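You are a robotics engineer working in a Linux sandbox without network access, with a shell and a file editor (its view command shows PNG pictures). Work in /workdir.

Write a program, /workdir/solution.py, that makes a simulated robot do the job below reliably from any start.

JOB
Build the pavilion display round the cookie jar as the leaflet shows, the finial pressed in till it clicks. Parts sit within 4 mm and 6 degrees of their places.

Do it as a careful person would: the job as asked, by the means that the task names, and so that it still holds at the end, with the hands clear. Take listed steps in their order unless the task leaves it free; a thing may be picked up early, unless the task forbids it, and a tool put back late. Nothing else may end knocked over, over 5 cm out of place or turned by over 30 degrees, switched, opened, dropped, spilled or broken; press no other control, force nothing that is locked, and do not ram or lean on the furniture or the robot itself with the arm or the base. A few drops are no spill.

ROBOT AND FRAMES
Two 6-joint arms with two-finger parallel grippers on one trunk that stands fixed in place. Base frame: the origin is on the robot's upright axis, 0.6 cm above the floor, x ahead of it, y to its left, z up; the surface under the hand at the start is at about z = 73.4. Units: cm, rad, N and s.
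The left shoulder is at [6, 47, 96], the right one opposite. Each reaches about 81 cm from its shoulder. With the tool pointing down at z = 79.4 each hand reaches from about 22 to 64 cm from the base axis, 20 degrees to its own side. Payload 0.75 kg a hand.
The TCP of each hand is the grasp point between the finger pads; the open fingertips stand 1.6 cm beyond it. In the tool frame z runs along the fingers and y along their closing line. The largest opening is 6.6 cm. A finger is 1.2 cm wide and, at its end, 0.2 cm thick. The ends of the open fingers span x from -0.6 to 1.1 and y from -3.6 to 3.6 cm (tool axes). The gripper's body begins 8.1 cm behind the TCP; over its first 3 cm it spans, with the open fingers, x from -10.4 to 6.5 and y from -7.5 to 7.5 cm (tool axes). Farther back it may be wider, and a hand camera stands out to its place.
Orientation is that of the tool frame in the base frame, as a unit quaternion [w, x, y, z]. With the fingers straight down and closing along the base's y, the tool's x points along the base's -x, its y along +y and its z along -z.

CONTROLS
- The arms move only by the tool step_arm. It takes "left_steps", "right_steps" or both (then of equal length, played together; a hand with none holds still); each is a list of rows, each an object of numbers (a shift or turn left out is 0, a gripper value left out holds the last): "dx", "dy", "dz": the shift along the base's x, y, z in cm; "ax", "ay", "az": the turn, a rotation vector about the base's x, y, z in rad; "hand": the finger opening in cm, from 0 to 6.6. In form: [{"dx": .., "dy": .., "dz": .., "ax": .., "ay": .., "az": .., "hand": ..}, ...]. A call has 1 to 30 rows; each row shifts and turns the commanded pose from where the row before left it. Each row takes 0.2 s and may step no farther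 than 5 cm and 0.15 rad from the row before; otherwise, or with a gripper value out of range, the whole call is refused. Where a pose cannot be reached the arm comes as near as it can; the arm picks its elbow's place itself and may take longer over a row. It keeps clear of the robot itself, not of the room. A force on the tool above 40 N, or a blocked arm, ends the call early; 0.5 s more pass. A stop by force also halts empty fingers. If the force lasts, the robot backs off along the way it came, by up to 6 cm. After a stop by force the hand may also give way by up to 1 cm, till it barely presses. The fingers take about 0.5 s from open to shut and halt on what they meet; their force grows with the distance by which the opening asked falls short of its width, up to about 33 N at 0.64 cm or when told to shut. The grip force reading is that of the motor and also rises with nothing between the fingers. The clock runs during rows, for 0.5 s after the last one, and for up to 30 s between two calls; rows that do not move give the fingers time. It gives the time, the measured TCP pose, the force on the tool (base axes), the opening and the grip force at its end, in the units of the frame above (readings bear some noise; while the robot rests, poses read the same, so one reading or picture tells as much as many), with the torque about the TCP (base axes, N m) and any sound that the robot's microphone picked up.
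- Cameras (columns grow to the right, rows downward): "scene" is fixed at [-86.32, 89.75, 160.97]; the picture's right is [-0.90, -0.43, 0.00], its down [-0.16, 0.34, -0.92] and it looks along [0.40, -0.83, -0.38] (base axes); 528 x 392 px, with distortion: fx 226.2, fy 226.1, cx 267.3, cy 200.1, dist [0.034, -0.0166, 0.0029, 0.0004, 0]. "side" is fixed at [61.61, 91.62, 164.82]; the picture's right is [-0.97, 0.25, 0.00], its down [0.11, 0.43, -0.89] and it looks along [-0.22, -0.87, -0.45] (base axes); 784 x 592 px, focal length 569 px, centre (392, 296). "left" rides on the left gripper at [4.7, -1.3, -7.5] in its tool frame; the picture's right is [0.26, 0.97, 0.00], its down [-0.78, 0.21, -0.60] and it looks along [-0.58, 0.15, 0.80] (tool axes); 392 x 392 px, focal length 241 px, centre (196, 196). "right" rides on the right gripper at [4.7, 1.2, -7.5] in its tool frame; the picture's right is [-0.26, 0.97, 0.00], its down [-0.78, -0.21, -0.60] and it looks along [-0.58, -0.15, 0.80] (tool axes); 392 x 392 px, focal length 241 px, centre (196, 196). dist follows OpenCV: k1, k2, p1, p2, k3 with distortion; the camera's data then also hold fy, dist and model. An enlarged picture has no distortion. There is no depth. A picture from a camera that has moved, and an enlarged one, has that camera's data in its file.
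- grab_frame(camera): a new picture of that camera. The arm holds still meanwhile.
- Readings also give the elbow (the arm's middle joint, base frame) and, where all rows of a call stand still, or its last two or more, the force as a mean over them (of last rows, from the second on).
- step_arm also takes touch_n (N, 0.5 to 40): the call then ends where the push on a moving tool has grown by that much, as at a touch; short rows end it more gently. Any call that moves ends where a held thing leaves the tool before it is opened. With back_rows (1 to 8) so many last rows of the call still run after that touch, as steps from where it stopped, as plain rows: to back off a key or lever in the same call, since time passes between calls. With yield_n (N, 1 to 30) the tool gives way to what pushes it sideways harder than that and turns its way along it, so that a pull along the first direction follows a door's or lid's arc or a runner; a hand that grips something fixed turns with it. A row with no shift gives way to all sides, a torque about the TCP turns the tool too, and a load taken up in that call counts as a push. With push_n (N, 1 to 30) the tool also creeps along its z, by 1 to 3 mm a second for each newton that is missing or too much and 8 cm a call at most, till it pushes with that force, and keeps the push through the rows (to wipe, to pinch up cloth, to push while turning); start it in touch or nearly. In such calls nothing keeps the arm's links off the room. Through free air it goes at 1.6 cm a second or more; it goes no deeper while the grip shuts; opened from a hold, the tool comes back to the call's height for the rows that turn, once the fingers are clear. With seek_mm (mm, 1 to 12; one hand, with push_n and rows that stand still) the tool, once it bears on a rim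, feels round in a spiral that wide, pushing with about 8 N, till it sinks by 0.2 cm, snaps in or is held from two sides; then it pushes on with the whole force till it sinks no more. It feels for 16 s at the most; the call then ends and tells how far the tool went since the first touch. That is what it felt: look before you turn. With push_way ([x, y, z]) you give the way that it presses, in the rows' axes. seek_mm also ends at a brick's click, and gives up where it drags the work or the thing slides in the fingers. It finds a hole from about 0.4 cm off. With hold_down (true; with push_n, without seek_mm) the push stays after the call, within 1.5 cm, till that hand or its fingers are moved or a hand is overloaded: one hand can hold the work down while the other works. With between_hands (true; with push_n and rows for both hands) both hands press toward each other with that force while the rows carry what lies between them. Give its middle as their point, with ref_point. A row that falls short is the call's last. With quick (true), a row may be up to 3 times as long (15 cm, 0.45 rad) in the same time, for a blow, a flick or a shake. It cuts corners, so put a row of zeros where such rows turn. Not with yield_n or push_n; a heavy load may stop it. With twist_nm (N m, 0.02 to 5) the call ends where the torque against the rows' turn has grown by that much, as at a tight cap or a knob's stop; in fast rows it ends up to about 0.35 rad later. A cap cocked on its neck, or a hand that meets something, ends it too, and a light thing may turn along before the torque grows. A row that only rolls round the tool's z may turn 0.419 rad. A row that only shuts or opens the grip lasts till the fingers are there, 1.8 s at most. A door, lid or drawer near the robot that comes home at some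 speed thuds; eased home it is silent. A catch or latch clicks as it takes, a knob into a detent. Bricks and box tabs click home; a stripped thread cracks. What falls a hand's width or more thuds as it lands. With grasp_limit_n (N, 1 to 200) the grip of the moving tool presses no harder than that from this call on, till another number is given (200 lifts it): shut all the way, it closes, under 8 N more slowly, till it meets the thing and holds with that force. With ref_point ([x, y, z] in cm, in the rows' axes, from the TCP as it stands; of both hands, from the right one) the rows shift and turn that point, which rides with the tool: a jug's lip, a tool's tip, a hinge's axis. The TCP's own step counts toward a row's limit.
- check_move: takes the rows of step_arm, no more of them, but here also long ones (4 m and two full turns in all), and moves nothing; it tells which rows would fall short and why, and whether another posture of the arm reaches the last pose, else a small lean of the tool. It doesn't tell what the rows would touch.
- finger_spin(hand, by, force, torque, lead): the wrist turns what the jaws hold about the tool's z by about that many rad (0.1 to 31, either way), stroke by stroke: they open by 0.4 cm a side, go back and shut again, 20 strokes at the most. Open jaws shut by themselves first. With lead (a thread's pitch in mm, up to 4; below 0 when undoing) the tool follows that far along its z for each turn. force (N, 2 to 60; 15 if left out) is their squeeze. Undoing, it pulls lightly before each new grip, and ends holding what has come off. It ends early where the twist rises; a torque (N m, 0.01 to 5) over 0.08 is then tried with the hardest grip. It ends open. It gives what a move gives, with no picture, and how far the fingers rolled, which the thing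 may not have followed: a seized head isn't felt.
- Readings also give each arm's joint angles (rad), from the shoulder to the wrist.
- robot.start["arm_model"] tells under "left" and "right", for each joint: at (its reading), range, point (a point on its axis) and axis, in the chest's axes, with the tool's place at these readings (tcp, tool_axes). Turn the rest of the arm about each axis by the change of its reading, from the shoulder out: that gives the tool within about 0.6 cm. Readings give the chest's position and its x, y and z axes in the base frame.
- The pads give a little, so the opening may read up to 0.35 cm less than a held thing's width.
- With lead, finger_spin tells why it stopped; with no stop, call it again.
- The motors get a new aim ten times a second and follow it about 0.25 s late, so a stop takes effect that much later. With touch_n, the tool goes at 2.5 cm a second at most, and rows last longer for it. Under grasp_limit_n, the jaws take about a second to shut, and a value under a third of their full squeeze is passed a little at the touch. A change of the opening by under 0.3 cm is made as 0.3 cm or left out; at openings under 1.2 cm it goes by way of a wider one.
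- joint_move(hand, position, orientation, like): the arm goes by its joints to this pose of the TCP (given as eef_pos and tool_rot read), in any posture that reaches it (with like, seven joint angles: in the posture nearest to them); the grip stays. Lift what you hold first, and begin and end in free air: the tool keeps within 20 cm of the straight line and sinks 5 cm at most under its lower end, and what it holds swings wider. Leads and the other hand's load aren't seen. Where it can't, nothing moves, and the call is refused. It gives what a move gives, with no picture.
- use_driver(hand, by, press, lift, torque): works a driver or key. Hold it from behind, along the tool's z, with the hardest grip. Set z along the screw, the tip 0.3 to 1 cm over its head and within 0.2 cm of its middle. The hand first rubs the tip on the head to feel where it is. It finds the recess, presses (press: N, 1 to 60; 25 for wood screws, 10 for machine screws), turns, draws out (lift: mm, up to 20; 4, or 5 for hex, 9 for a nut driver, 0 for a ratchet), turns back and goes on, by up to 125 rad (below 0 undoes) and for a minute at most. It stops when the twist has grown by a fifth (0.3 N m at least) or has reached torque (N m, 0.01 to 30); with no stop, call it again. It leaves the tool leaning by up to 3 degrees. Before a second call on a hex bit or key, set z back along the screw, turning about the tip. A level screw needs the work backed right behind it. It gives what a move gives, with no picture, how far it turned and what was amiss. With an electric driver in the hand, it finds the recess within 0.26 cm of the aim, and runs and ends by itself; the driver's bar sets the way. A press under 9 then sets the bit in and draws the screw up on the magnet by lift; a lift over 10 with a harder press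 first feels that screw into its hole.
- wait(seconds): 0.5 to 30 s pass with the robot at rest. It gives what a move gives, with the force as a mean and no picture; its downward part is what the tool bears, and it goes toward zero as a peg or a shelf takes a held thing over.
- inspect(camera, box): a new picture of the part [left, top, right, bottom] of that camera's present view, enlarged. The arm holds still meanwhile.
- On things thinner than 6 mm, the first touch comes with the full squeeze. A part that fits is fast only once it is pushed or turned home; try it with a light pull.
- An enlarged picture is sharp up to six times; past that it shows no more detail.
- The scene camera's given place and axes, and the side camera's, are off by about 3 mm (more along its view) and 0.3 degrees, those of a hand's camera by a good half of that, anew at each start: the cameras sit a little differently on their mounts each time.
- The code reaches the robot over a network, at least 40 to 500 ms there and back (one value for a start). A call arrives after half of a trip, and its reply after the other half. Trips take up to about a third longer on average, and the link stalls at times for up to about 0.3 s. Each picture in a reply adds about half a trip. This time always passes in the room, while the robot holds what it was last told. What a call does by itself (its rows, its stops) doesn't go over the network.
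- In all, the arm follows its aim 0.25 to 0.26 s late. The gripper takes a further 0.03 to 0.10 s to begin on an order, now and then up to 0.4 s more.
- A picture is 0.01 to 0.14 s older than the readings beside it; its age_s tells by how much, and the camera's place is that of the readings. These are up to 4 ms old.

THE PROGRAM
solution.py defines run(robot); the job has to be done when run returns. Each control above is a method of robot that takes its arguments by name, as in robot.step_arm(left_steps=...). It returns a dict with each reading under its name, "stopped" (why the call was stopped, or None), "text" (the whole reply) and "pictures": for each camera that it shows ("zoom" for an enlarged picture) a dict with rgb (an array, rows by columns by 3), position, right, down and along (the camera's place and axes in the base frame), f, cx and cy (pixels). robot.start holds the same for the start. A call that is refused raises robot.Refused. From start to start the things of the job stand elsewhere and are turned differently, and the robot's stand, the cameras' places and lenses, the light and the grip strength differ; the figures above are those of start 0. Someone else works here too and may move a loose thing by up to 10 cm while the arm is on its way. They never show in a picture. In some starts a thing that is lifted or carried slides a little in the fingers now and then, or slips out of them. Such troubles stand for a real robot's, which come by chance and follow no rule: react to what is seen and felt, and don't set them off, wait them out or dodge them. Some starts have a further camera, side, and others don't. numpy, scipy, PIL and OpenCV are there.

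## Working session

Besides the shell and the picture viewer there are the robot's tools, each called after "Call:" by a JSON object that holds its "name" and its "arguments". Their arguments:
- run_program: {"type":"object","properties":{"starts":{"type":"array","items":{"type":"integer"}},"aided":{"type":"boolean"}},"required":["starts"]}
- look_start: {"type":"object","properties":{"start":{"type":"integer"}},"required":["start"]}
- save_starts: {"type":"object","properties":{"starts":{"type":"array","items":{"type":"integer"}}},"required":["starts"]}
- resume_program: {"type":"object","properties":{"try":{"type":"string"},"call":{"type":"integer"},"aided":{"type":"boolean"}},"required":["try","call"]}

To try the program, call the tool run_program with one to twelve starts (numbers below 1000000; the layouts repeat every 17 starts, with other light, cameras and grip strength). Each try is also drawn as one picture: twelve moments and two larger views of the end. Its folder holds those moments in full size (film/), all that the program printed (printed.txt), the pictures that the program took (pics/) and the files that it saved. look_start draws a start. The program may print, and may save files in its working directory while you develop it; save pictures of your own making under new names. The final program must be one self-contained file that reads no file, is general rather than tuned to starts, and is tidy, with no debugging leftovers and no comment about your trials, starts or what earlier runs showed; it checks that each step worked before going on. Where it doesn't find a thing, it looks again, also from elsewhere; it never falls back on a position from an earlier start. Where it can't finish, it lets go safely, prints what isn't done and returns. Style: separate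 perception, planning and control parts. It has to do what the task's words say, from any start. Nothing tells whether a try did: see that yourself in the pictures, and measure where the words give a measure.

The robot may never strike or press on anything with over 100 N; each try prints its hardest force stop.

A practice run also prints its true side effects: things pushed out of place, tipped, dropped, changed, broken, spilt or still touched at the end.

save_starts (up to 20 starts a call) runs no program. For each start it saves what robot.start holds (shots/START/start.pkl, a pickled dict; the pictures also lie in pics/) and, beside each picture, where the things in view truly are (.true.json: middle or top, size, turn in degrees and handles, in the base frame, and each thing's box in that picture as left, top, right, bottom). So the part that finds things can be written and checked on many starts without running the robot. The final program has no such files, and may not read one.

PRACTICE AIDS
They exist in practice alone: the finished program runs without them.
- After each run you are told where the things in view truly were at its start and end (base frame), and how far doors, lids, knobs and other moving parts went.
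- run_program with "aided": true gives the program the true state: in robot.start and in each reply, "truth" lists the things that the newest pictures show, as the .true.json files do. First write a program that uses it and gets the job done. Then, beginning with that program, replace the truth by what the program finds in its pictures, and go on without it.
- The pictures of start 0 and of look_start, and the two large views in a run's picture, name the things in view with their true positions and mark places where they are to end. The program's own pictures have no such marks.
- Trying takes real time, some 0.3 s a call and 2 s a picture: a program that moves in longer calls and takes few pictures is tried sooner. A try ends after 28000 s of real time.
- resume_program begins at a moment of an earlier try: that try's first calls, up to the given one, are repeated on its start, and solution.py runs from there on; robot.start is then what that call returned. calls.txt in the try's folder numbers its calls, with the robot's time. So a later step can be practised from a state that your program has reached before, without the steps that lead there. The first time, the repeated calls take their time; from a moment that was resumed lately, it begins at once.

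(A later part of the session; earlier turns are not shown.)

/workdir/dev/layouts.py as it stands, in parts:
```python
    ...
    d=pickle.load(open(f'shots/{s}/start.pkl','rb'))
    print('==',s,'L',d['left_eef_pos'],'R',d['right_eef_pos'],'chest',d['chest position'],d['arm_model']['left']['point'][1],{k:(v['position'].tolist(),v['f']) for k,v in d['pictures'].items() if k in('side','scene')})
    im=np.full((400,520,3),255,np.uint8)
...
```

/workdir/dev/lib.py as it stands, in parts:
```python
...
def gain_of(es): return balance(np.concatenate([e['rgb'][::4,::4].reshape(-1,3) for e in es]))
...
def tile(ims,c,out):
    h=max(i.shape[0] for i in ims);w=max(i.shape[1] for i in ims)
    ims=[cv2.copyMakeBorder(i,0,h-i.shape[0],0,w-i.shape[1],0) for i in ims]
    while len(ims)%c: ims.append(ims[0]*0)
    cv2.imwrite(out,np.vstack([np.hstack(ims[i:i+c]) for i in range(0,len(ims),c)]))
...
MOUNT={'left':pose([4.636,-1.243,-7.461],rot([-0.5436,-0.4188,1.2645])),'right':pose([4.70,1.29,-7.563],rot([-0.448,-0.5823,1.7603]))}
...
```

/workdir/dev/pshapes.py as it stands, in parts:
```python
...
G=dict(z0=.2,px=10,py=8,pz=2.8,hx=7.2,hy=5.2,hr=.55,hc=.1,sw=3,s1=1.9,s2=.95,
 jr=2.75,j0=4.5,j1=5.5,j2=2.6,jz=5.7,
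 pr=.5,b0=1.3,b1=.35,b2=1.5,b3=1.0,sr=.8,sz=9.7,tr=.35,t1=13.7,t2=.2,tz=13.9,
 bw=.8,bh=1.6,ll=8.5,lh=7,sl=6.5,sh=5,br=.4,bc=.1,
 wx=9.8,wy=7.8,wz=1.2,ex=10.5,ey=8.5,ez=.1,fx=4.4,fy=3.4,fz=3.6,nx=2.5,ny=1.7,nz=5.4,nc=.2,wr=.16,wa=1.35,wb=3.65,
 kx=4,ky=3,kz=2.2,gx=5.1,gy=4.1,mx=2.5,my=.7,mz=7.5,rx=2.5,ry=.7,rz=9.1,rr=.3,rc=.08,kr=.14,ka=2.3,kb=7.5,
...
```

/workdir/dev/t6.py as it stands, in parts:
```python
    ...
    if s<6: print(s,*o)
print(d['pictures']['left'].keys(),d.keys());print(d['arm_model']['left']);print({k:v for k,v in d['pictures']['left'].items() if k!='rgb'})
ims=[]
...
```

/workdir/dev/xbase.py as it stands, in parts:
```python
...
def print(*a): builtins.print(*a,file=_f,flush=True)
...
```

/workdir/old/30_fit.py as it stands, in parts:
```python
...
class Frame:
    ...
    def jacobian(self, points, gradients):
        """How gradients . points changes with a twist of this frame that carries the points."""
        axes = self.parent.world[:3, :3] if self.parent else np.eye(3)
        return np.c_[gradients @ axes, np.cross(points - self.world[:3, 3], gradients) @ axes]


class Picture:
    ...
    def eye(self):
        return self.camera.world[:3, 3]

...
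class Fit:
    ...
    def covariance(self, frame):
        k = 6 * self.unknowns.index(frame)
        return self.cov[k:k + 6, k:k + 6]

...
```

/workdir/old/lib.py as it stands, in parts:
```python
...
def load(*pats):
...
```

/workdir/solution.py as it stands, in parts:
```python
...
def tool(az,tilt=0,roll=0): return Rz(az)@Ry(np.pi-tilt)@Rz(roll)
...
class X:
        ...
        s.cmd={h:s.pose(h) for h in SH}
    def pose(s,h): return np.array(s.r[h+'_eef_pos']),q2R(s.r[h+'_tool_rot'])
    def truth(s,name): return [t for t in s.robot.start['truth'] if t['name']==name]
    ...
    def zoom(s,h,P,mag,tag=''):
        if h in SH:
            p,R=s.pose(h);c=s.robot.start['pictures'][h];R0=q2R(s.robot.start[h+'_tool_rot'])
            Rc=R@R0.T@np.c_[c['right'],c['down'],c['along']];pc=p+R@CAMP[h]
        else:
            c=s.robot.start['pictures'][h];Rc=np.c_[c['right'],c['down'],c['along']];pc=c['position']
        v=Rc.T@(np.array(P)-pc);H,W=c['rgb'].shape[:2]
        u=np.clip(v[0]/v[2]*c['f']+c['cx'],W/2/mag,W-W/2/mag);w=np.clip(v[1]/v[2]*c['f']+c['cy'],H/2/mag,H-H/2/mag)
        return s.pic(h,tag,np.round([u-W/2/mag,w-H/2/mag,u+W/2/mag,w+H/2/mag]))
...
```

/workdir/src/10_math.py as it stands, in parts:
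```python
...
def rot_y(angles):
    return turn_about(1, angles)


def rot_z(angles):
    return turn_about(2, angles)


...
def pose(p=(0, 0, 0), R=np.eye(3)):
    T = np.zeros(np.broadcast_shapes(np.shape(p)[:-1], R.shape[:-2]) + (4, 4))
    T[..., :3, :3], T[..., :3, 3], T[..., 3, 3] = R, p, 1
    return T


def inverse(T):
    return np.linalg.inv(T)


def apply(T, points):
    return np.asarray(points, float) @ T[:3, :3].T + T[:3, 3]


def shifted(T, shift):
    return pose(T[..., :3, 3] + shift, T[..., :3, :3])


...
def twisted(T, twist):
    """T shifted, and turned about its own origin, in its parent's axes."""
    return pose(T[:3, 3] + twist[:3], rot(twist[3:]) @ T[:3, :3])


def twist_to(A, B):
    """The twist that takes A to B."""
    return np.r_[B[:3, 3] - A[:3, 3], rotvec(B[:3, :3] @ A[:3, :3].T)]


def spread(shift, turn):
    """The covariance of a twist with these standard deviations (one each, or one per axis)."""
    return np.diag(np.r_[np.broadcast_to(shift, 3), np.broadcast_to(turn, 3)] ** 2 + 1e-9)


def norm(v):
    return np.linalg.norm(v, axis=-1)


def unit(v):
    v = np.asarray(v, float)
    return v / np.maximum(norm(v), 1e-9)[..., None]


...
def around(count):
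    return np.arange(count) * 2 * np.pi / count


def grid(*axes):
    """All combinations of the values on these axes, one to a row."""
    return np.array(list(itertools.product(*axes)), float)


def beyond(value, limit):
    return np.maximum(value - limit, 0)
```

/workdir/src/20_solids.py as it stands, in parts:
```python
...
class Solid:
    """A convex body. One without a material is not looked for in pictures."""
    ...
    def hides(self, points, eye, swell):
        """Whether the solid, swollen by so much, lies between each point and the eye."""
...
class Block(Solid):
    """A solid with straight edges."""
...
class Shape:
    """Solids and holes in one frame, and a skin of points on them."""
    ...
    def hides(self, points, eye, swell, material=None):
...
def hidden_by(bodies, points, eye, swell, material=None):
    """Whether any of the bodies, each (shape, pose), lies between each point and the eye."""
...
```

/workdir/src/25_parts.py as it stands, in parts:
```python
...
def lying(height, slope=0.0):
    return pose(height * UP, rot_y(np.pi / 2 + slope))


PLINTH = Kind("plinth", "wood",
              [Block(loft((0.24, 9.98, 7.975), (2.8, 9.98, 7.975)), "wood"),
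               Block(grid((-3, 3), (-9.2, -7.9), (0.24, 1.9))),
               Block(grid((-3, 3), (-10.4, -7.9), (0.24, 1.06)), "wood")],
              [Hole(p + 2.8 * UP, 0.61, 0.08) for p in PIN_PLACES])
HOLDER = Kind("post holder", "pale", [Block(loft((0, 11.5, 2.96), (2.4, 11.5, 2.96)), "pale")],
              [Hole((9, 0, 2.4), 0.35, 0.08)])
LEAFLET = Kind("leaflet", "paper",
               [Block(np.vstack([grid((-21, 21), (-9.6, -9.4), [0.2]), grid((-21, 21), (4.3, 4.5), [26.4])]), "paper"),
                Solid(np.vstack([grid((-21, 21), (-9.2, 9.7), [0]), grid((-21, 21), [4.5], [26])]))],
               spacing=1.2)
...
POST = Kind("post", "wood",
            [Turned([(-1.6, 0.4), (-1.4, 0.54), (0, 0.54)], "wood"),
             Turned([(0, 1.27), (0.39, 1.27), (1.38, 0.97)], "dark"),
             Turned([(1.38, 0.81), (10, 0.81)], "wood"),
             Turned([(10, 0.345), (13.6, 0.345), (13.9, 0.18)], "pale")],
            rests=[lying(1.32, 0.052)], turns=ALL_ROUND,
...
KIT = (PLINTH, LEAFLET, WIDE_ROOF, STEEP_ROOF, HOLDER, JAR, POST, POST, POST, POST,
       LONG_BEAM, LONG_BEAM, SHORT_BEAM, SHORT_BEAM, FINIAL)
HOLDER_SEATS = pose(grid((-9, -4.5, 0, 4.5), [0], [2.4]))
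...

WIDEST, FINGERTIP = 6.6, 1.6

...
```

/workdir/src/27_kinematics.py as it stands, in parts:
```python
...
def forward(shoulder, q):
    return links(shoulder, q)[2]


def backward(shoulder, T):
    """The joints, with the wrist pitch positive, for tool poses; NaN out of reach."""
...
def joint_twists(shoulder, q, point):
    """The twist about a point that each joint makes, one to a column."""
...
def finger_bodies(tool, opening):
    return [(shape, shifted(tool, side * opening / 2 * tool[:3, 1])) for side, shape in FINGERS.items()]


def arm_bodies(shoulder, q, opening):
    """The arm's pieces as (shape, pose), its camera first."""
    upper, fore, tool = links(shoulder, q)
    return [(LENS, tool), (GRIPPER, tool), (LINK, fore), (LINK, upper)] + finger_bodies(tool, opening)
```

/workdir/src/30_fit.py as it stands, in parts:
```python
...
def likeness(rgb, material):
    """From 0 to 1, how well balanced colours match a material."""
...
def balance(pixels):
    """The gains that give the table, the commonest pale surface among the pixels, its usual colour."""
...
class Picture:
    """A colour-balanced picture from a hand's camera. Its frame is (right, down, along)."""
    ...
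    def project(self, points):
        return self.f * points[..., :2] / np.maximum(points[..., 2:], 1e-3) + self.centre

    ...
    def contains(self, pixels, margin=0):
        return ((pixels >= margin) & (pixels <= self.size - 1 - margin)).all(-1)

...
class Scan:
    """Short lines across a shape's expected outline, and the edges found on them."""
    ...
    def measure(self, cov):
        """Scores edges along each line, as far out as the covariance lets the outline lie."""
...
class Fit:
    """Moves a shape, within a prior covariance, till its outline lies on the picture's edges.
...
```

View /workdir/pics/m.png

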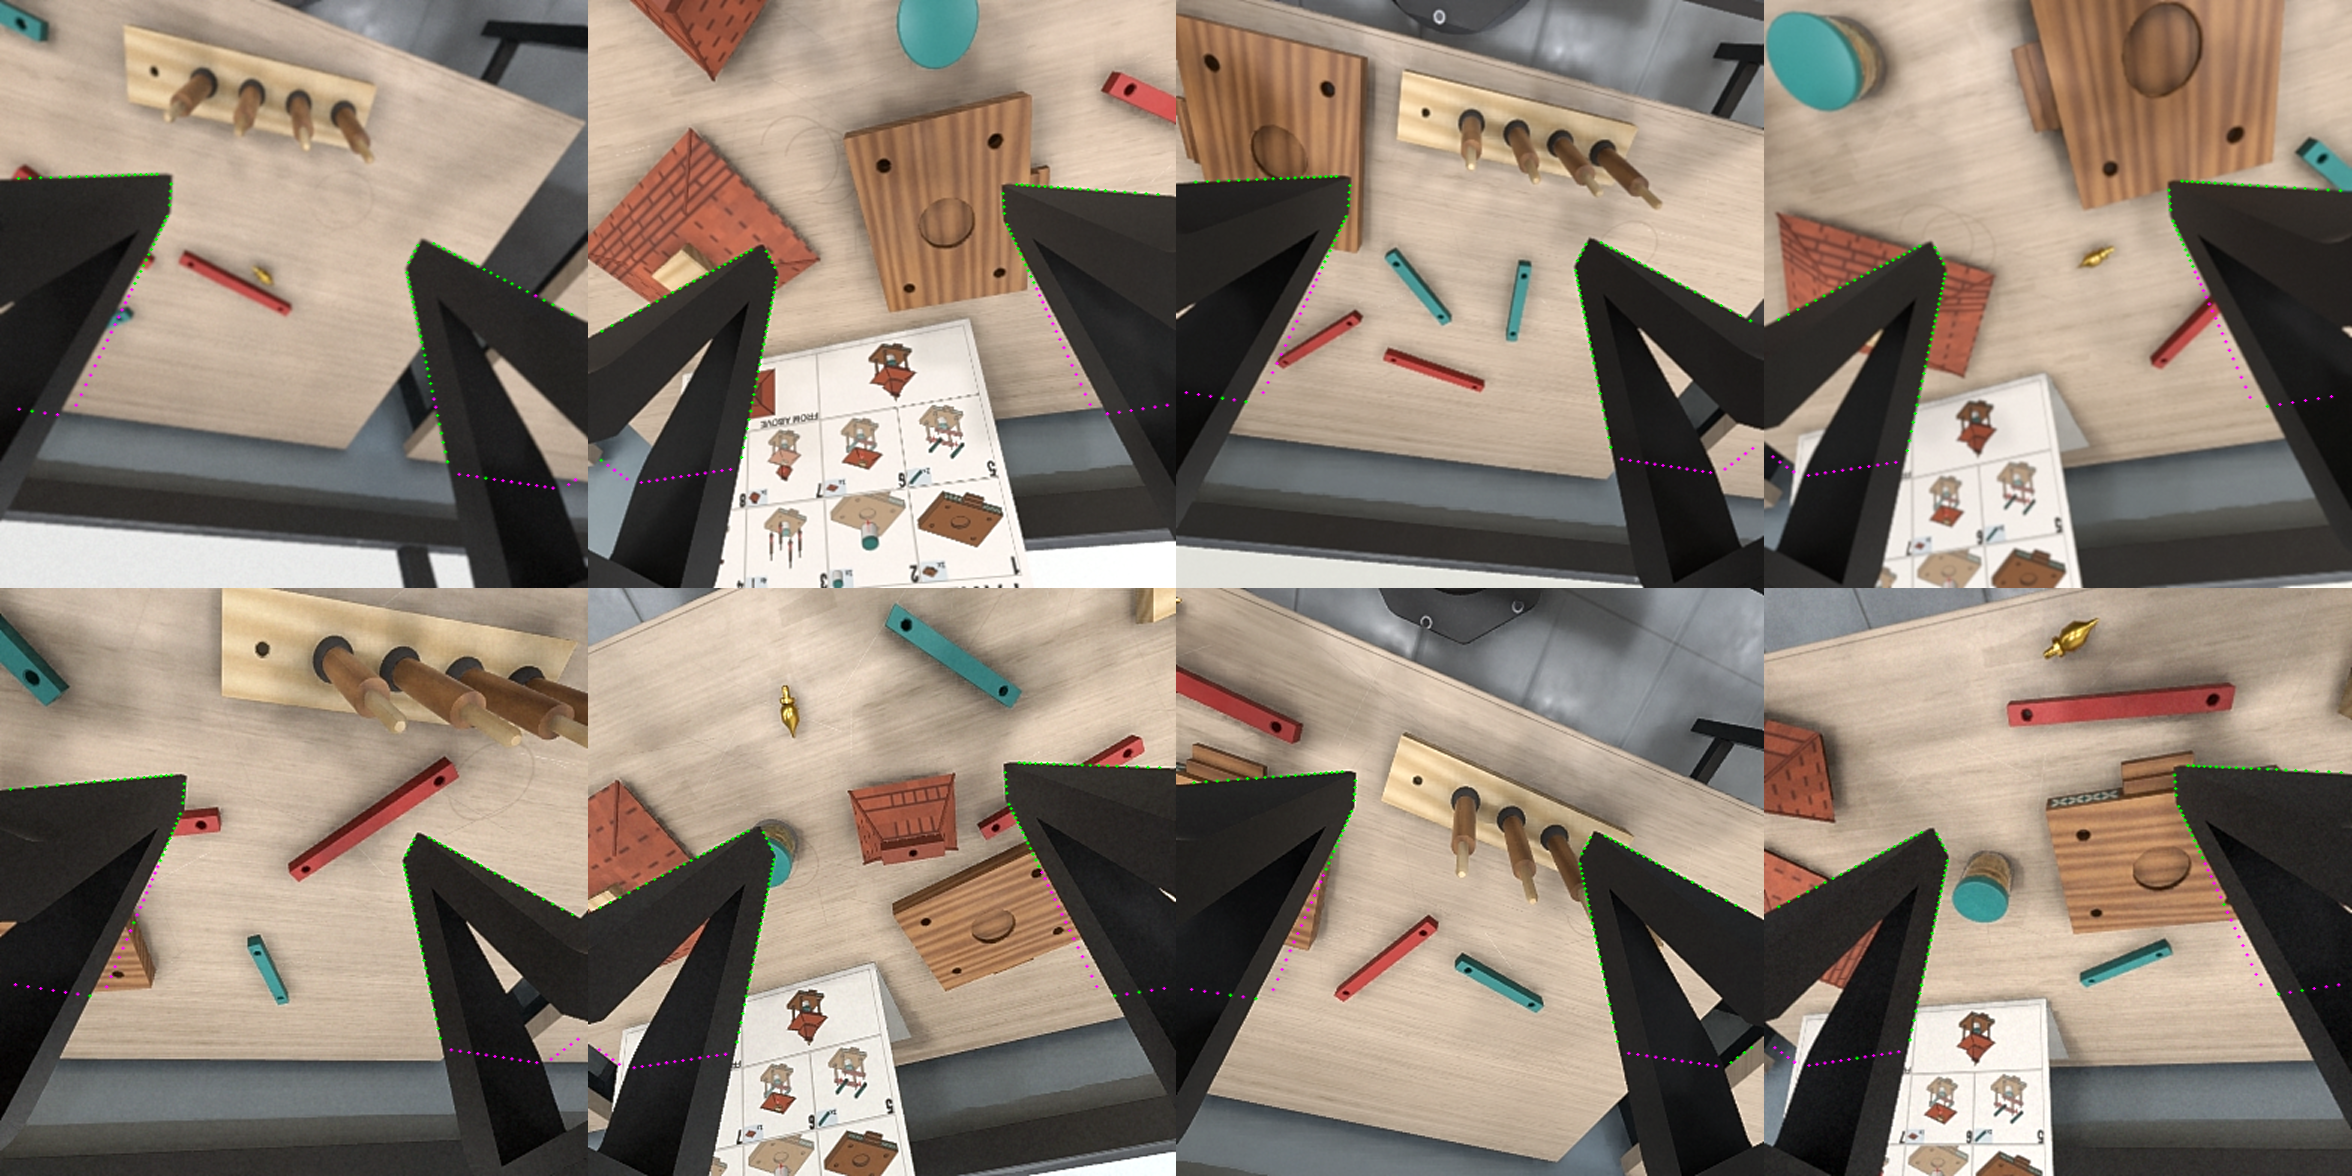

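```bash
cd /workdir/dev && cat > calf.py <<'E'
from lib import *
D=[]
for s in range(17):
    d=pickle.load(open(f'../shots/{s}/start.pkl','rb'))
    for h in('left','right'):
        p=d['pictures'][h];D.append((h,Picture(p,None,gain_of([p])),d[h+'_width']))
def mk(g,w):
    x0,x1,x2,x3,y0,y1,y2,y3=g
    b=np.vstack([grid((x0,x1),(y0,y1),[1.6]),grid((x2,x3),(y2,y3),[-3.6])])
    r=np.vstack([grid((x2-.1,x3+.1),(y2-.1,y3+.1),[-3.5]),grid((-2.1,2.9),(0.3,2.8),(-4.6,-8))])
    return Shape([Block((b+(0,w/2,0))*(1,s,1),'dark') for s in(-1,1)]+[Solid((r+(0,w/2,0))*(1,s,1)) for s in(-1,1)],spacing=5)
g=np.array([-.1,.85,-1.2,1.95,0.,.22,.4,2.3])
def fit(h,pic,w,g,T=None):
    T0=inverse(MOUNT[h]);A=np.eye(6);A[:3,3:]=-np.cross(np.eye(3),T0[:3,3])
    C=A@spread(.17,.004)@A.T
    return Fit(pic,mk(g,w),T0,C,[])
for it in range(12):
    H=np.diag(1/np.array([.2,.2,.5,.3,.1,.05,.3,.1])**2);b=np.zeros(8);ms=[];F=[]
    for h,pic,w in D:
        f=fit(h,pic,w,g);F.append(f);sc=Scan(pic,mk(g,w),f.pose,[]);sc.measure(spread(.1,.001))
        P=apply(inverse(f.pose),sc.points);G=sc.jacobian[:,:3]@f.pose[:3,:3];t=(1.6-P[:,2])/5.2
        def fr(v,a): lo=a[0]*(1-t)+a[2]*t;hi=a[1]*(1-t)+a[3]*t;u=np.clip((v-lo)/(hi-lo),0,1);return np.c_[(1-u)*(1-t),u*(1-t),(1-u)*t,u*t]
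        Jg=np.c_[G[:,:1]*fr(P[:,0],g[:4]),(G[:,1]*np.sign(P[:,1]))[:,None]*fr(np.abs(P[:,1])-w/2,g[4:])]
        r=sc.offsets[:,0];W=(sc.scores[:,0]>.1)/(1+(r/(2+8/(it+1)))**2)**2/sc.variance
        J=sc.jacobian;A=np.linalg.inv(J.T*W@J+f.prior);B=Jg.T*W@J
        H+=Jg.T*W@Jg-B@A@B.T;b+=Jg.T@(W*r)-B@A@(J.T@(W*r)-f.pull)
        ms.append(np.r_[twist_to(MOUNT[h],inverse(f.pose))[:3],f.support])
    g+=np.linalg.solve(H,b)
    if it%3==2: print(g,np.mean(ms[::2],0),np.mean(ms[1::2],0),np.std(ms,0))
E
time python calf.py
```

```text
[-0.167  0.798 -1.974  1.902  0.001  0.245  0.482  2.308] [ 0.042 -0.005 -0.036  0.985] [-0.036 -0.033  0.053  0.996] [0.172 0.098 0.177 0.013]
[-0.175  0.812 -1.96   1.897  0.006  0.186  0.476  2.302] [ 0.046 -0.008 -0.037  0.986] [-0.03  -0.03   0.052  0.997] [0.174 0.097 0.177 0.013]
[-0.17   0.796 -1.982  1.89   0.002  0.25   0.485  2.347] [ 0.039 -0.005 -0.036  0.985] [-0.038 -0.033  0.053  0.997] [0.173 0.098 0.177 0.013]
[-0.175  0.811 -1.963  1.893  0.007  0.188  0.477  2.316] [ 0.046 -0.009 -0.038  0.985] [-0.03  -0.03   0.051  0.998] [0.174 0.097 0.177 0.013]
real	0m12.869s
user	0m12.624s
sys	0m0.140s
```

```bash
cd /workdir && python - <<'E'
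import re
p='src/25_parts.py';s=open(p).read()
a=s.index('WIDEST, FINGERTIP');b=s.index('LENS = ')
s=s[:a]+'''WIDEST = 6.6
FINGERTIP = np.array([0.3, 0, 1.6])


def finger(side, opening=0.0):
    """The solids of one finger, in the tool's frame."""
    blade = np.vstack([grid((-0.17, 0.8), (0, 0.22), [1.6]), grid((-1.97, 1.9), (0.48, 2.32), [-3.6])])
    root = np.vstack([grid((-2.07, 2.0), (0.38, 2.42), [-3.5]), grid((-2.1, 2.9), (0.3, 2.8), (-4.6, -8))])
    blade, root = ((corners + opening / 2 * Y) * (1, side, 1) for corners in (blade, root))
    return [Block(blade, "dark"), Solid(root)]


FINGERS = {side: Shape(finger(side), spacing=1.5) for side in (-1, 1)}
'''+s[b:]
open(p,'w').write(s)
E
cat > src/35_world.py <<'E'
# =============================================================================
# Perception: one Kalman filter over the arms' errors and the places of all things
# =============================================================================


class Frame:
    """An estimated pose, which may ride on another frame."""

    def __init__(self, local=np.eye(4), parent=None):
        self.local, self.parent = local, parent

    @property
    def world(self):
        return self.local if self.parent is None else self.parent.world @ self.local

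    def chain(self):
        return [self] + (self.parent.chain() if self.parent else [])

    def twists(self, point):
        """The twist about a point that each of the frame's six states makes, one to a column."""
        axes = self.parent.world[:3, :3] if self.parent else np.eye(3)
        twists = block_diag(axes, axes)
        twists[:3, 3:] = np.cross(axes.T, point - self.world[:3, 3]).T
        return twists

    def nudge(self, change):
        self.local = twisted(self.local, change)


class Hand(Frame):
    """The end of an arm. Its states are the offsets of the joints from their readings.

    The tool frame takes up the small error that changes with posture and load.
    """

    def __init__(self, name, shoulder, mount):
        super().__init__()
        self.name, self.shoulder = name, shoulder
        self.readings, self.offsets, self.opening = np.zeros(6), np.zeros(6), WIDEST
        self.tool = Frame(parent=self)
        self.camera = Frame(mount, self.tool)

    @property
    def joints(self):
        return self.readings + self.offsets

    def twists(self, point):
        return joint_twists(self.shoulder, self.joints, point)

    def nudge(self, change):
        self.offsets = self.offsets + change
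        self.local = forward(self.shoulder, self.joints)

    def bodies(self):
        """The arm's pieces as (shape, pose), its camera first."""
        return arm_bodies(self.shoulder, self.joints, self.opening)[:4] + finger_bodies(self.tool.world, self.opening)


class Part(Frame):
    """A thing on the table, in a seat of another thing, or in a hand. With no parent it is lost."""

    def __init__(self, kind):
        super().__init__()
        self.kind = kind

    @property
    def known(self):
        return not isinstance(self.chain()[-1], Part)

    @property
    def middle(self):
        return apply(self.world, self.kind.middle)

    @property
    def skin(self):
        return apply(self.world, self.kind.skin)


class World:
    """What is believed about the hands and the things, with the covariance of all of it."""

    JOINT_OFFSETS = spread(0.015, 0.04)
    POSTURE_ERROR = spread(0.12, 0.0035)
    READING_ERROR = spread(0.02, 0.0006)
    MOUNT_ERROR = spread(0.2, 0.004)
    SHAPE_ERROR = spread(0.015, 0.0015)
    ON_TABLE = spread(0.015, 0.0015)
    IN_SEAT = spread((0.05, 0.05, 0.02), (0.004, 0.004, 0.01))

    def __init__(self, hands, table_height):
        self.hands, self.table = hands, Frame(pose(table_height * UP))
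        self.parts = [Part(kind) for kind in KIT]
        priors = {self.table: spread((0, 0, 1.5), 0), **{part: self.IN_SEAT for part in self.parts}}
        for hand in hands:
            priors.update({hand: self.JOINT_OFFSETS, hand.tool: self.POSTURE_ERROR, hand.camera: self.MOUNT_ERROR})
        self.rows = {frame: slice(6 * k, 6 * k + 6) for k, frame in enumerate(priors)}
        self.cov = block_diag(*priors.values())
        self.plinth, self.holder = self.of_kind(PLINTH)[0], self.of_kind(HOLDER)[0]
        for post, seat in zip(self.of_kind(POST), HOLDER_SEATS):
            post.parent, post.local = self.holder, seat

    @property
    def level(self):
        return self.table.local[2, 3]

    def of_kind(self, kind):
        return [part for part in self.parts if part.kind is kind]

    def riders(self, frame):
        return [part for part in self.parts if part.parent is frame]

    def held_by(self, hand):
        return next(iter(self.riders(hand.tool)), None)

    def other(self, hand):
        return self.hands[hand is self.hands[0]]

    def things(self, skip=()):
        return [(part.kind, part.world) for part in self.parts if part.known and part not in skip]

    def move(self, hand, readings):
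        """Takes in new joint readings; the posture's error is partly a new one."""
        kept, rows = np.exp(-norm(readings - hand.readings) / 1.2), self.rows[hand.tool]
        hand.readings = readings
        hand.nudge(np.zeros(6))
        hand.tool.local = twisted(pose(), kept * twist_to(pose(), hand.tool.local))
        self.cov[rows] *= kept
        self.cov[:, rows] *= kept
        self.cov[rows, rows] += (1 - kept ** 2) * self.POSTURE_ERROR

    def loosen(self, frame, cov):
        self.cov[self.rows[frame], self.rows[frame]] += cov

    def put(self, part, parent, T, cov):
        """Starts a part's estimate afresh, riding on a parent."""
        part.parent, part.local = parent, inverse(parent.world) @ T
        self.cov[self.rows[part]] = self.cov[:, self.rows[part]] = 0
        self.loosen(part, cov)

    def put_on_table(self, part, T, shift, turn):
        self.put(part, self.table, T, self.ON_TABLE + spread((shift, shift, 0), (0, 0, turn)))

    def lose(self, part):
        part.local, part.parent = part.world, None

    def jacobian(self, frame, base, point, axes=np.eye(3)):
        """The twist of a frame against a base, about a point and in these axes, for each state."""
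        J = np.zeros((6, len(self.cov)))
        for sign, end in ((1, frame), (-1, base)):
            for link in end.chain():
                J[:, self.rows[link]] += sign * link.twists(point)
        return block_diag(axes.T, axes.T) @ J

    def seen_from(self, frame, camera):
        """A frame's pose in a camera's frame, with its Jacobian and its covariance."""
        J = self.jacobian(frame, camera, frame.world[:3, 3], camera.world[:3, :3])
        return inverse(camera.world) @ frame.world, J, J @ self.cov @ J.T

    def doubt(self, frame, base, points):
        """The largest standard deviation, sideways, of points on a frame against a base."""
        rows = [self.jacobian(frame, base, point)[:2] for point in points]
        return np.sqrt(max(np.linalg.eigvalsh(J @ self.cov @ J.T)[-1] for J in rows))

    def learn(self, frame, camera, fit):
        """Takes in a fit of a frame's shape in a camera's picture."""
        temper = inverse(np.eye(6) + fit.information @ self.SHAPE_ERROR)
        information, pull = temper @ fit.information, temper @ fit.pull
        change = np.zeros(len(self.cov))
        for _ in range(4):
            T, J, cov = self.seen_from(frame, camera)
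            gain = self.cov @ J.T @ inverse(np.eye(6) + information @ cov)
            step = gain @ (pull - information @ (twist_to(fit.pose, T) - J @ change)) - change
            change += step
            for link, rows in self.rows.items():
                link.nudge(step[rows])
            if norm(J @ step) < 0.2:
                break
        self.cov -= gain @ information @ (J @ self.cov)
        self.cov = (self.cov + self.cov.T) / 2


E
cat > src/40_vision.py <<'E'
# =============================================================================
# Perception: finding and following the things with the hands' cameras
# =============================================================================

TABLE_HEIGHT = 74.0
WORK_AREA = np.array([(15, -90), (95, 65)])


def tool_pose(reply, name):
    return pose(reply[name + "_eef_pos"], Rotation.from_quat(np.roll(reply[name + "_tool_rot"], -1)).as_matrix())


def camera_pose(data):
    u, _, v = np.linalg.svd(np.c_[data["right"], data["down"], data["along"]])
    return pose(data["position"], u @ v)


def new_world(start):
    hands = [Hand(name, np.add(start["arm_model"][name]["point"][1], start["chest position"]).round(1),
                  inverse(tool_pose(start, name)) @ camera_pose(start["pictures"][name]))
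             for name in ("left", "right")]
    return World(hands, TABLE_HEIGHT)


def some(rows, count):
    return rows[np.random.default_rng(0).permutation(len(rows))[:count]]


class Spotter:
    """Guesses from colours where a kind of thing lies on the table, outside the known bodies."""

    CELL, UNSEEN = 4, 0.45

    def __init__(self, picture, kind, level, bodies):
        self.picture, self.kind, self.level = picture, kind, level
        self.camera = picture.hand.camera.world
        columns, rows = picture.size // self.CELL
        cells = (grid(range(rows), range(columns))[:, ::-1] + 0.5) * self.CELL
        covered = hidden_by(bodies, 100 * picture.rays(cells), EYE, 0.2).reshape(rows, columns)
        covered = cv2.resize(covered.astype(np.uint8), tuple(picture.size), interpolation=cv2.INTER_NEAREST)
        rgb = cv2.GaussianBlur(picture.rgb, (0, 0), 0.8)
        self.maps = {material: np.pad(np.where(covered, self.UNSEEN, cv2.blur(likeness(rgb, material), (3, 3))),
                                      1, constant_values=self.UNSEEN)
                     for material in set(kind.materials) - {""}}

    def guesses(self):
        found = [guess for rest in self.kind.rests for guess in self._lying_as(rest)]
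        return [T for _, T in sorted(found, key=lambda guess: -guess[0])[:4]]

    def _lying_as(self, rest):
        """Yields the best few scores and poses for one way of lying."""
        kind, rng = self.kind, np.random.default_rng(0)
        shown = ~kind.hides(kind.skin, apply(inverse(rest), 300 * UP), -0.02) & (kind.materials != "")
        shown = some(np.flatnonzero(shown), 70)
        points, materials = apply(rest, kind.skin[shown]), kind.materials[shown]
        anchor = points[materials == kind.colour].mean(0)
        points = 0.93 * (points - anchor)
        seeds = some(np.argwhere(self.maps[kind.colour] > 0.6)[:, ::-1] - 1, 2000)
        rays = self.picture.rays(seeds) @ self.camera[:3, :3].T
        drop = self.level + anchor[2] - self.camera[2, 3]
        places = self.camera[:3, 3] + rays * drop / np.minimum(rays[:, 2:], -1e-3)
        places = places[((places[:, :2] > WORK_AREA[0]) & (places[:, :2] < WORK_AREA[1])).all(1)][:300]
        tries = np.c_[np.repeat(places, 36, 0), np.tile(around(36), len(places))]
        scores = self._score(tries, points, materials)
        for _ in range(3):
            if scores.max(initial=0) < 0.5:
                return
            best = tries[np.argmax(scores)]
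            for reach in (0.12, 0.06, 0.03, 0.02):
                near = best + reach * rng.standard_normal((200, 4)) * (kind.radius, kind.radius, 0, 1)
                worth = self._score(near, points, materials)
                best = near[np.argsort(-worth)[:8]].mean(0)
            scores[norm((tries - best)[:, :2]) < 0.6 * kind.radius] = 0
            if worth.max() > 0.58:
                yield worth.max(), pose(best[:3], rot_z(best[3])) @ shifted(rest, -anchor)

    def _score(self, tries, points, materials):
        spots = points @ rot_z(-tries[:, 3]) + tries[:, None, :3]
        pixels = self.picture.project(apply(inverse(self.camera), spots))
        u, v = np.moveaxis(np.clip(np.rint(pixels) + 1, 0, self.picture.size + 1).astype(int), -1, 0)
        return sum(self.maps[m][v[:, materials == m], u[:, materials == m]].sum(1) for m in set(materials)) / len(points)


class Vision:
    """Takes pictures, and brings the world up to date with them."""

    SEARCH = spread(0.04, 0.004)
    NUDGED = spread((0.8, 0.8, 0), (0, 0, 0.1))

    def __init__(self, robot, world):
        self.robot, self.world = robot, world
        self.samples = {hand: [] for hand in world.hands}
        self.gains = {}

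    def shoot(self, hand):
        data = self.robot.grab_frame(camera=hand.name)["pictures"][hand.name]
        if len(self.samples[hand]) < 6:
            self.samples[hand].append(data["rgb"][::4, ::4].reshape(-1, 3))
            self.gains[hand] = balance(np.vstack(self.samples[hand]))
        self.world.loosen(hand.tool, World.READING_ERROR)
        return Picture(data, hand, self.gains[hand])

    def zoom(self, hand, points):
        """An enlarged picture of these points, or a plain one if they fill the view."""
        whole = Picture(self.robot.start["pictures"][hand.name], hand, 1)
        pixels = np.clip(whole.project(apply(inverse(hand.camera.world), points)), 0, whole.size)
        side = max(np.ptp(pixels, axis=0).max() + 16, whole.size[0] / 5)
        if side > 0.8 * whole.size.min():
            return self.shoot(hand)
        corner = np.clip((pixels.min(0) + pixels.max(0) - side) / 2, 0, whole.size - side).astype(int)
        reply = self.robot.inspect(camera=hand.name, box=np.r_[corner, corner + int(side)].tolist())
        self.world.loosen(hand.tool, World.READING_ERROR)
        return Picture(reply["pictures"]["zoom"], hand, self.gains[hand])

    def bodies(self, picture, skip=()):
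        """The known things and the arms, in the frame of a picture's camera."""
        world, back = self.world, inverse(picture.hand.camera.world)
        bodies = world.things(skip) + picture.hand.bodies()[4:] + world.other(picture.hand).bodies()
        return [(shape, back @ T) for shape, T in bodies]

    def find_fingers(self, picture):
        """Learns from the fingers' outline how the camera sits on its mount."""
        hand = picture.hand
        start, _, cov = self.world.seen_from(hand.tool, hand.camera)
        fingers = Shape(finger(-1, hand.opening) + finger(1, hand.opening), spacing=5)
        fit = Fit(picture, fingers, start, cov + self.SEARCH, [])
        if fit.support > 0.75:
            self.world.learn(hand.tool, hand.camera, fit)
        return fit.support > 0.75

    def track(self, part, picture):
        """Fits a part near where it is believed to be: True if there, False if gone, None if unclear."""
        world, camera = self.world, picture.hand.camera
        start, J, cov = world.seen_from(part, camera)
        points = apply(start, some(part.kind.skin, 150))
        shown = picture.contains(picture.project(points), 5)
        if not shown.any():
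            return None
        others = self.bodies(picture, [part])
        fit = Fit(picture, part.kind, start, 2 * cov + self.SEARCH, others)
        if fit.support < 0.6 and fit.sought >= 20 and part.parent is world.table:
            own = J[:, world.rows[part]]
            wider = Fit(picture, part.kind, start, cov + self.SEARCH + own @ self.NUDGED @ own.T, others)
            if wider.support > 0.8 and wider.sought > 0.7 * fit.sought:
                world.loosen(part, self.NUDGED)
                fit = wider
        if fit.support >= 0.6:
            world.learn(part, camera, fit)
            return True
        shown &= ~hidden_by(others, points - 0.6 * unit(points), EYE, 0.1)
        return False if fit.support < 0.45 and fit.sought >= 20 and shown.mean() > 0.6 else None

    def spot(self, part, picture):
        """Looks for a lost part anywhere on the table; tells whether it was found."""
        world, camera, last_seen = self.world, picture.hand.camera, part.local
        guesses = Spotter(picture, part.kind, world.level, self.bodies(picture)).guesses()
        if part.kind.round or len(part.kind.turns) == 1:
            middles = [apply(T, part.kind.middle) for T in guesses]
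            guesses += [pose(m, rot_z(np.pi)) @ shifted(T, -m) for T, m in zip(guesses, middles)]
        trials = [(*self._try(part, T, picture), T) for T in guesses]
        worth, fit, T = max(trials, key=lambda trial: trial[0], default=(0, None, None))
        if worth <= 0:
            part.local, part.parent = last_seen, None
            return False
        world.put_on_table(part, T, 10, 1)
        world.learn(part, camera, fit)
        return True

    def _try(self, part, T, picture):
        """Fits a part, and what rides on it, from a guess; a worth above zero bears the guess out."""
        world, kind = self.world, part.kind
        world.put_on_table(part, T, 10, 0.1)
        start, _, cov = world.seen_from(part, picture.hand.camera)
        ray = unit(start[:3, 3])
        sideways = block_diag(np.eye(3) - np.outer(ray, ray), np.zeros((3, 3))) / (0.2 + 0.04 * kind.radius) ** 2
        others = self.bodies(picture, [part])
        fit = Fit(picture, kind, start, inverse(inverse(cov) + sideways) + self.SEARCH, others)
        points = apply(fit.pose, some(kind.skin, 150))
        shown = picture.contains(picture.project(points), 5) & ~hidden_by(others, points, EYE, 0)
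        if fit.support < 0.72 or shown.mean() < (0.3 if kind is LEAFLET else 0.65):
            return 0, fit
        fits = [fit] + [Fit(picture, rider.kind, fit.pose @ rider.local, spread(0.15, 0.02), [(kind, fit.pose)])
                        for rider in world.riders(part)]
        return sum(f.found for f in fits) / sum(f.sought for f in fits) - 0.6, fit

    def review(self, picture):
        """Checks every thing that the picture should show, then looks in it for those that are lost."""
        for part in self.world.parts:
            if part.known and self.track(part, picture) is False and part.parent is self.world.table:
                self.world.lose(part)
        for part in self.world.parts:
            if part.parent is None:
                self.spot(part, picture)


E
cat > src/60_control.py <<'E'
# =============================================================================
# Control: moving one arm
# =============================================================================


class Setback(Exception):
    """A step did not work, and may be tried anew."""


class Arm:
    """Drives one arm, against the friction in its joints, to where the world believes it should be."""

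    # How far a joint's command must lead its reading, at least, to move it up or down its range.
    LEAD_UP = np.radians([0.1, -0.35, 0.15, 0.12, 0.12, 0.12])
    LEAD_DOWN = np.radians([-0.1, -1.7, -0.5, -0.12, -0.12, -0.12])
    AT_REST = 0.0012
    ROW_SHIFT, ROW_TURN = 4.0, 0.13

    def __init__(self, robot, world, hand):
        self.robot, self.world, self.hand = robot, world, hand
        self.signs = np.array([-1, 1, 1, -1, 1, -1]) if hand.name == "left" else np.ones(6)
        self.clicked = False
        self._read(robot.start)
        self.command = hand.readings

    def _read(self, reply):
        name = self.hand.name
        self.world.move(self.hand, np.delete(reply[name + "_joint angles"], 2) * self.signs)
        self.hand.opening = reply[name + "_width"]
        self.force = np.array(reply[name + "_contact_force"])
        self.clicked |= "click" in reply["text"]

    def anchor(self):
        """Sets the command anew, so that it is known exactly. Only for use in free air."""
        q = self.hand.readings
        T = forward(self.hand.shoulder, q)
        self._read(self.robot.joint_move(hand=self.hand.name, position=T[:3, 3].tolist(),
                                         orientation=np.roll(Rotation.from_matrix(T[:3, :3]).as_quat(), 1).tolist(),
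                                         like=np.insert(q * self.signs, 2, 0).tolist()))
        self.command = q

    def _send(self, commands, opening=None):
        """Plays one row for each of the joint commands."""
        poses = [forward(self.hand.shoulder, q) for q in [self.command, *commands]]
        rows = [dict(zip(("dx", "dy", "dz", "ax", "ay", "az"), twist_to(A, B).tolist()))
                for A, B in zip(poses, poses[1:])]
        if opening is not None:
            rows[0]["hand"] = float(np.clip(opening, 0, WIDEST))
        for k in range(0, len(rows), 30):
            reply = self.robot.step_arm(**{self.hand.name + "_steps": rows[k:k + 30]})
            self._read(reply)
            if reply["stopped"] or "out of reach" in reply["text"]:
                self.command = self.hand.readings
                raise Setback(f"the {self.hand.name} arm stopped short")
        self.command = commands[-1]

    def grip(self, opening):
        self._send([self.command] * 2, opening)

    def follow(self, path):
        """Moves along a dense path of joints, easing in and out."""
        path = np.array(path) - self.hand.offsets
        path += np.linspace(1, 0, len(path))[:, None] * (self.command - path[0])
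        poses = [forward(self.hand.shoulder, q) for q in path]
        steps = np.array([twist_to(A, B) for A, B in zip(poses, poses[1:])])
        rows = np.r_[0, np.cumsum(np.max([norm(steps[:, :3]) / self.ROW_SHIFT, norm(steps[:, 3:]) / self.ROW_TURN,
                                          np.abs(np.diff(path, axis=0)).max(1) / self.ROW_TURN], axis=0))]
        for share in np.array_split(np.linspace(0, rows[-1], 1000), int(rows[-1] / 25) + 1):
            speed = np.convolve(np.ones(int(np.ptp(share)) + 1), np.ones(3))
            marks = share[0] + np.ptp(share) * np.cumsum(np.r_[speed, 0]) / speed.sum()
            self._send(np.transpose([np.interp(marks, rows, joint) for joint in path.T]))

    def step_to(self, target):
        """One short move toward a pose of the tool."""
        hand = self.hand
        error = backward(hand.shoulder, target @ inverse(hand.tool.local)) - hand.joints
        if not np.abs(error).max() < 0.6:
            raise Setback(f"the {hand.name} arm cannot reach")
        lead = self.command - hand.readings
        lead = np.where(error > self.AT_REST, np.maximum(lead, self.LEAD_UP), lead)
        lead = np.where(error < -self.AT_REST, np.minimum(lead, self.LEAD_DOWN), lead)
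        command = hand.readings + error + lead
        count = 2 + int(np.abs(command - self.command).max() / 0.03)
        self._send(np.linspace(self.command, command, count + 1)[1:])

    def glide(self, target, step=0.4, push=7.0):
        """Moves straight to a pose in short steps. False if something pushed back harder than push."""
        start = self.hand.tool.world
        length = norm((target - start)[:3, 3])
        way, free, stalls = unit((target - start)[:3, 3]), None, 0
        for _ in range(int(length / step) + 8 + int(push / 3)):
            left = (target - self.hand.tool.world)[:3, 3] @ way
            if left < 0.08:
                break
            rest = beyond(left, step)
            self.step_to(twisted(target, twist_to(target, start) * rest / length))
            gone = left - (target - self.hand.tool.world)[:3, 3] @ way
            if gone > 0.6 * (left - rest):
                free = -self.force @ way if free is None else min(-self.force @ way, free + 1.5)
            if -self.force @ way > (8 if free is None else free) + push:
                return False
        return True


E
cat > dev/build.py <<'E'
import glob,sys
s=''.join(open(f).read() for f in sorted(glob.glob('/workdir/src/*.py'))).rstrip()+'\n'
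for f in sys.argv[1:]: s+='\n\n'+open(f'/workdir/dev/{f}.py').read()
open('/workdir/solution.py','w').write(s)
compile(s,'s','exec');print(len(s.splitlines()),'lines')
E
cat > dev/y1.py <<'E'
import pickle
np.set_printoptions(precision=2,suppress=True,linewidth=200)
def run(robot):
    out=open('out.txt','w');log=[]
    world=new_world(robot.start);arms=[Arm(robot,world,h) for h in world.hands]
    def go(a,q): a.follow(np.linspace(a.hand.joints,q,30))
    def pic(a):
        r=robot.grab_frame(camera=a.hand.name);log.append(dict(r['pictures'][a.hand.name],h=a.hand.name,q=[h.readings for h in world.hands],truth=r.get('truth')))
    park=np.array([0,-.6,2,0,1.5,0])
    for a in arms:
        a.anchor();T=a.hand.tool.world;go(a,backward(a.hand.shoulder,shifted(T,(109-T[2,3])*UP)));go(a,park)
    for a in arms[::-1]:
        s=1 if a.hand.name=='right' else -1
        V=[(30,-25,0,0),(28,-55,0,0),(48,-40,-1.2,-.2),(50,-30,1.4,-.1),(42,-5,0,-.1),(30,-5,1.6,0)] if s>0 else [(30,0,-.7,0),(27,20,0,0),(48,15,1.0,-.1),(52,28,-1.3,-.1),(44,10,0,-.1)]
        for x,y,az,t in V:
            q=backward(a.hand.shoulder,pose([x,y,104],rot_z(az)@rot_y(np.pi-t)))
            if np.isnan(q).any(): print('nan',x,y,file=out);continue
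            go(a,q);pic(a)
        go(a,park)
    pickle.dump(dict(start=robot.start,log=log),open('log.pkl','wb'))
    a=arms[1];rng=np.random.default_rng(int(robot.start['left_eef_pos'][0]*100))
    for k in range(2):
        r,t=[(40,0),(52,0),(60,.5),(50,.7)][rng.integers(4)]
        T=pose(a.hand.shoulder+rot_z(.7)@[r,0,-1],rot_z(.7+rng.uniform(-.5,.5))@rot_y(np.pi-t));print('==',r,t,file=out)
        go(a,backward(a.hand.shoulder,shifted(T,8*UP)));go(a,backward(a.hand.shoulder,shifted(T,4*UP)))
        for z,dx in [(3.3,0),(2.7,0),(2.1,.4),(1.6,.4),(1.2,.2),(.9,.2),(.7,0),(.7,0),(.7,0),(.7,0),(.4,0),(.1,0),(-.2,0),(-.5,0),(-.1,0),(.3,0),(.7,0),(1.1,0)]:
            G=shifted(T,[dx,0,z]);a.step_to(G);e=twist_to(G,a.hand.tool.world)
            print(z,dx,e[:3],np.degrees(e[3:]),np.degrees(a.command-a.hand.readings),a.force,file=out)
    out.close()
E
python dev/build.py y1
```

```text
1202 lines
```

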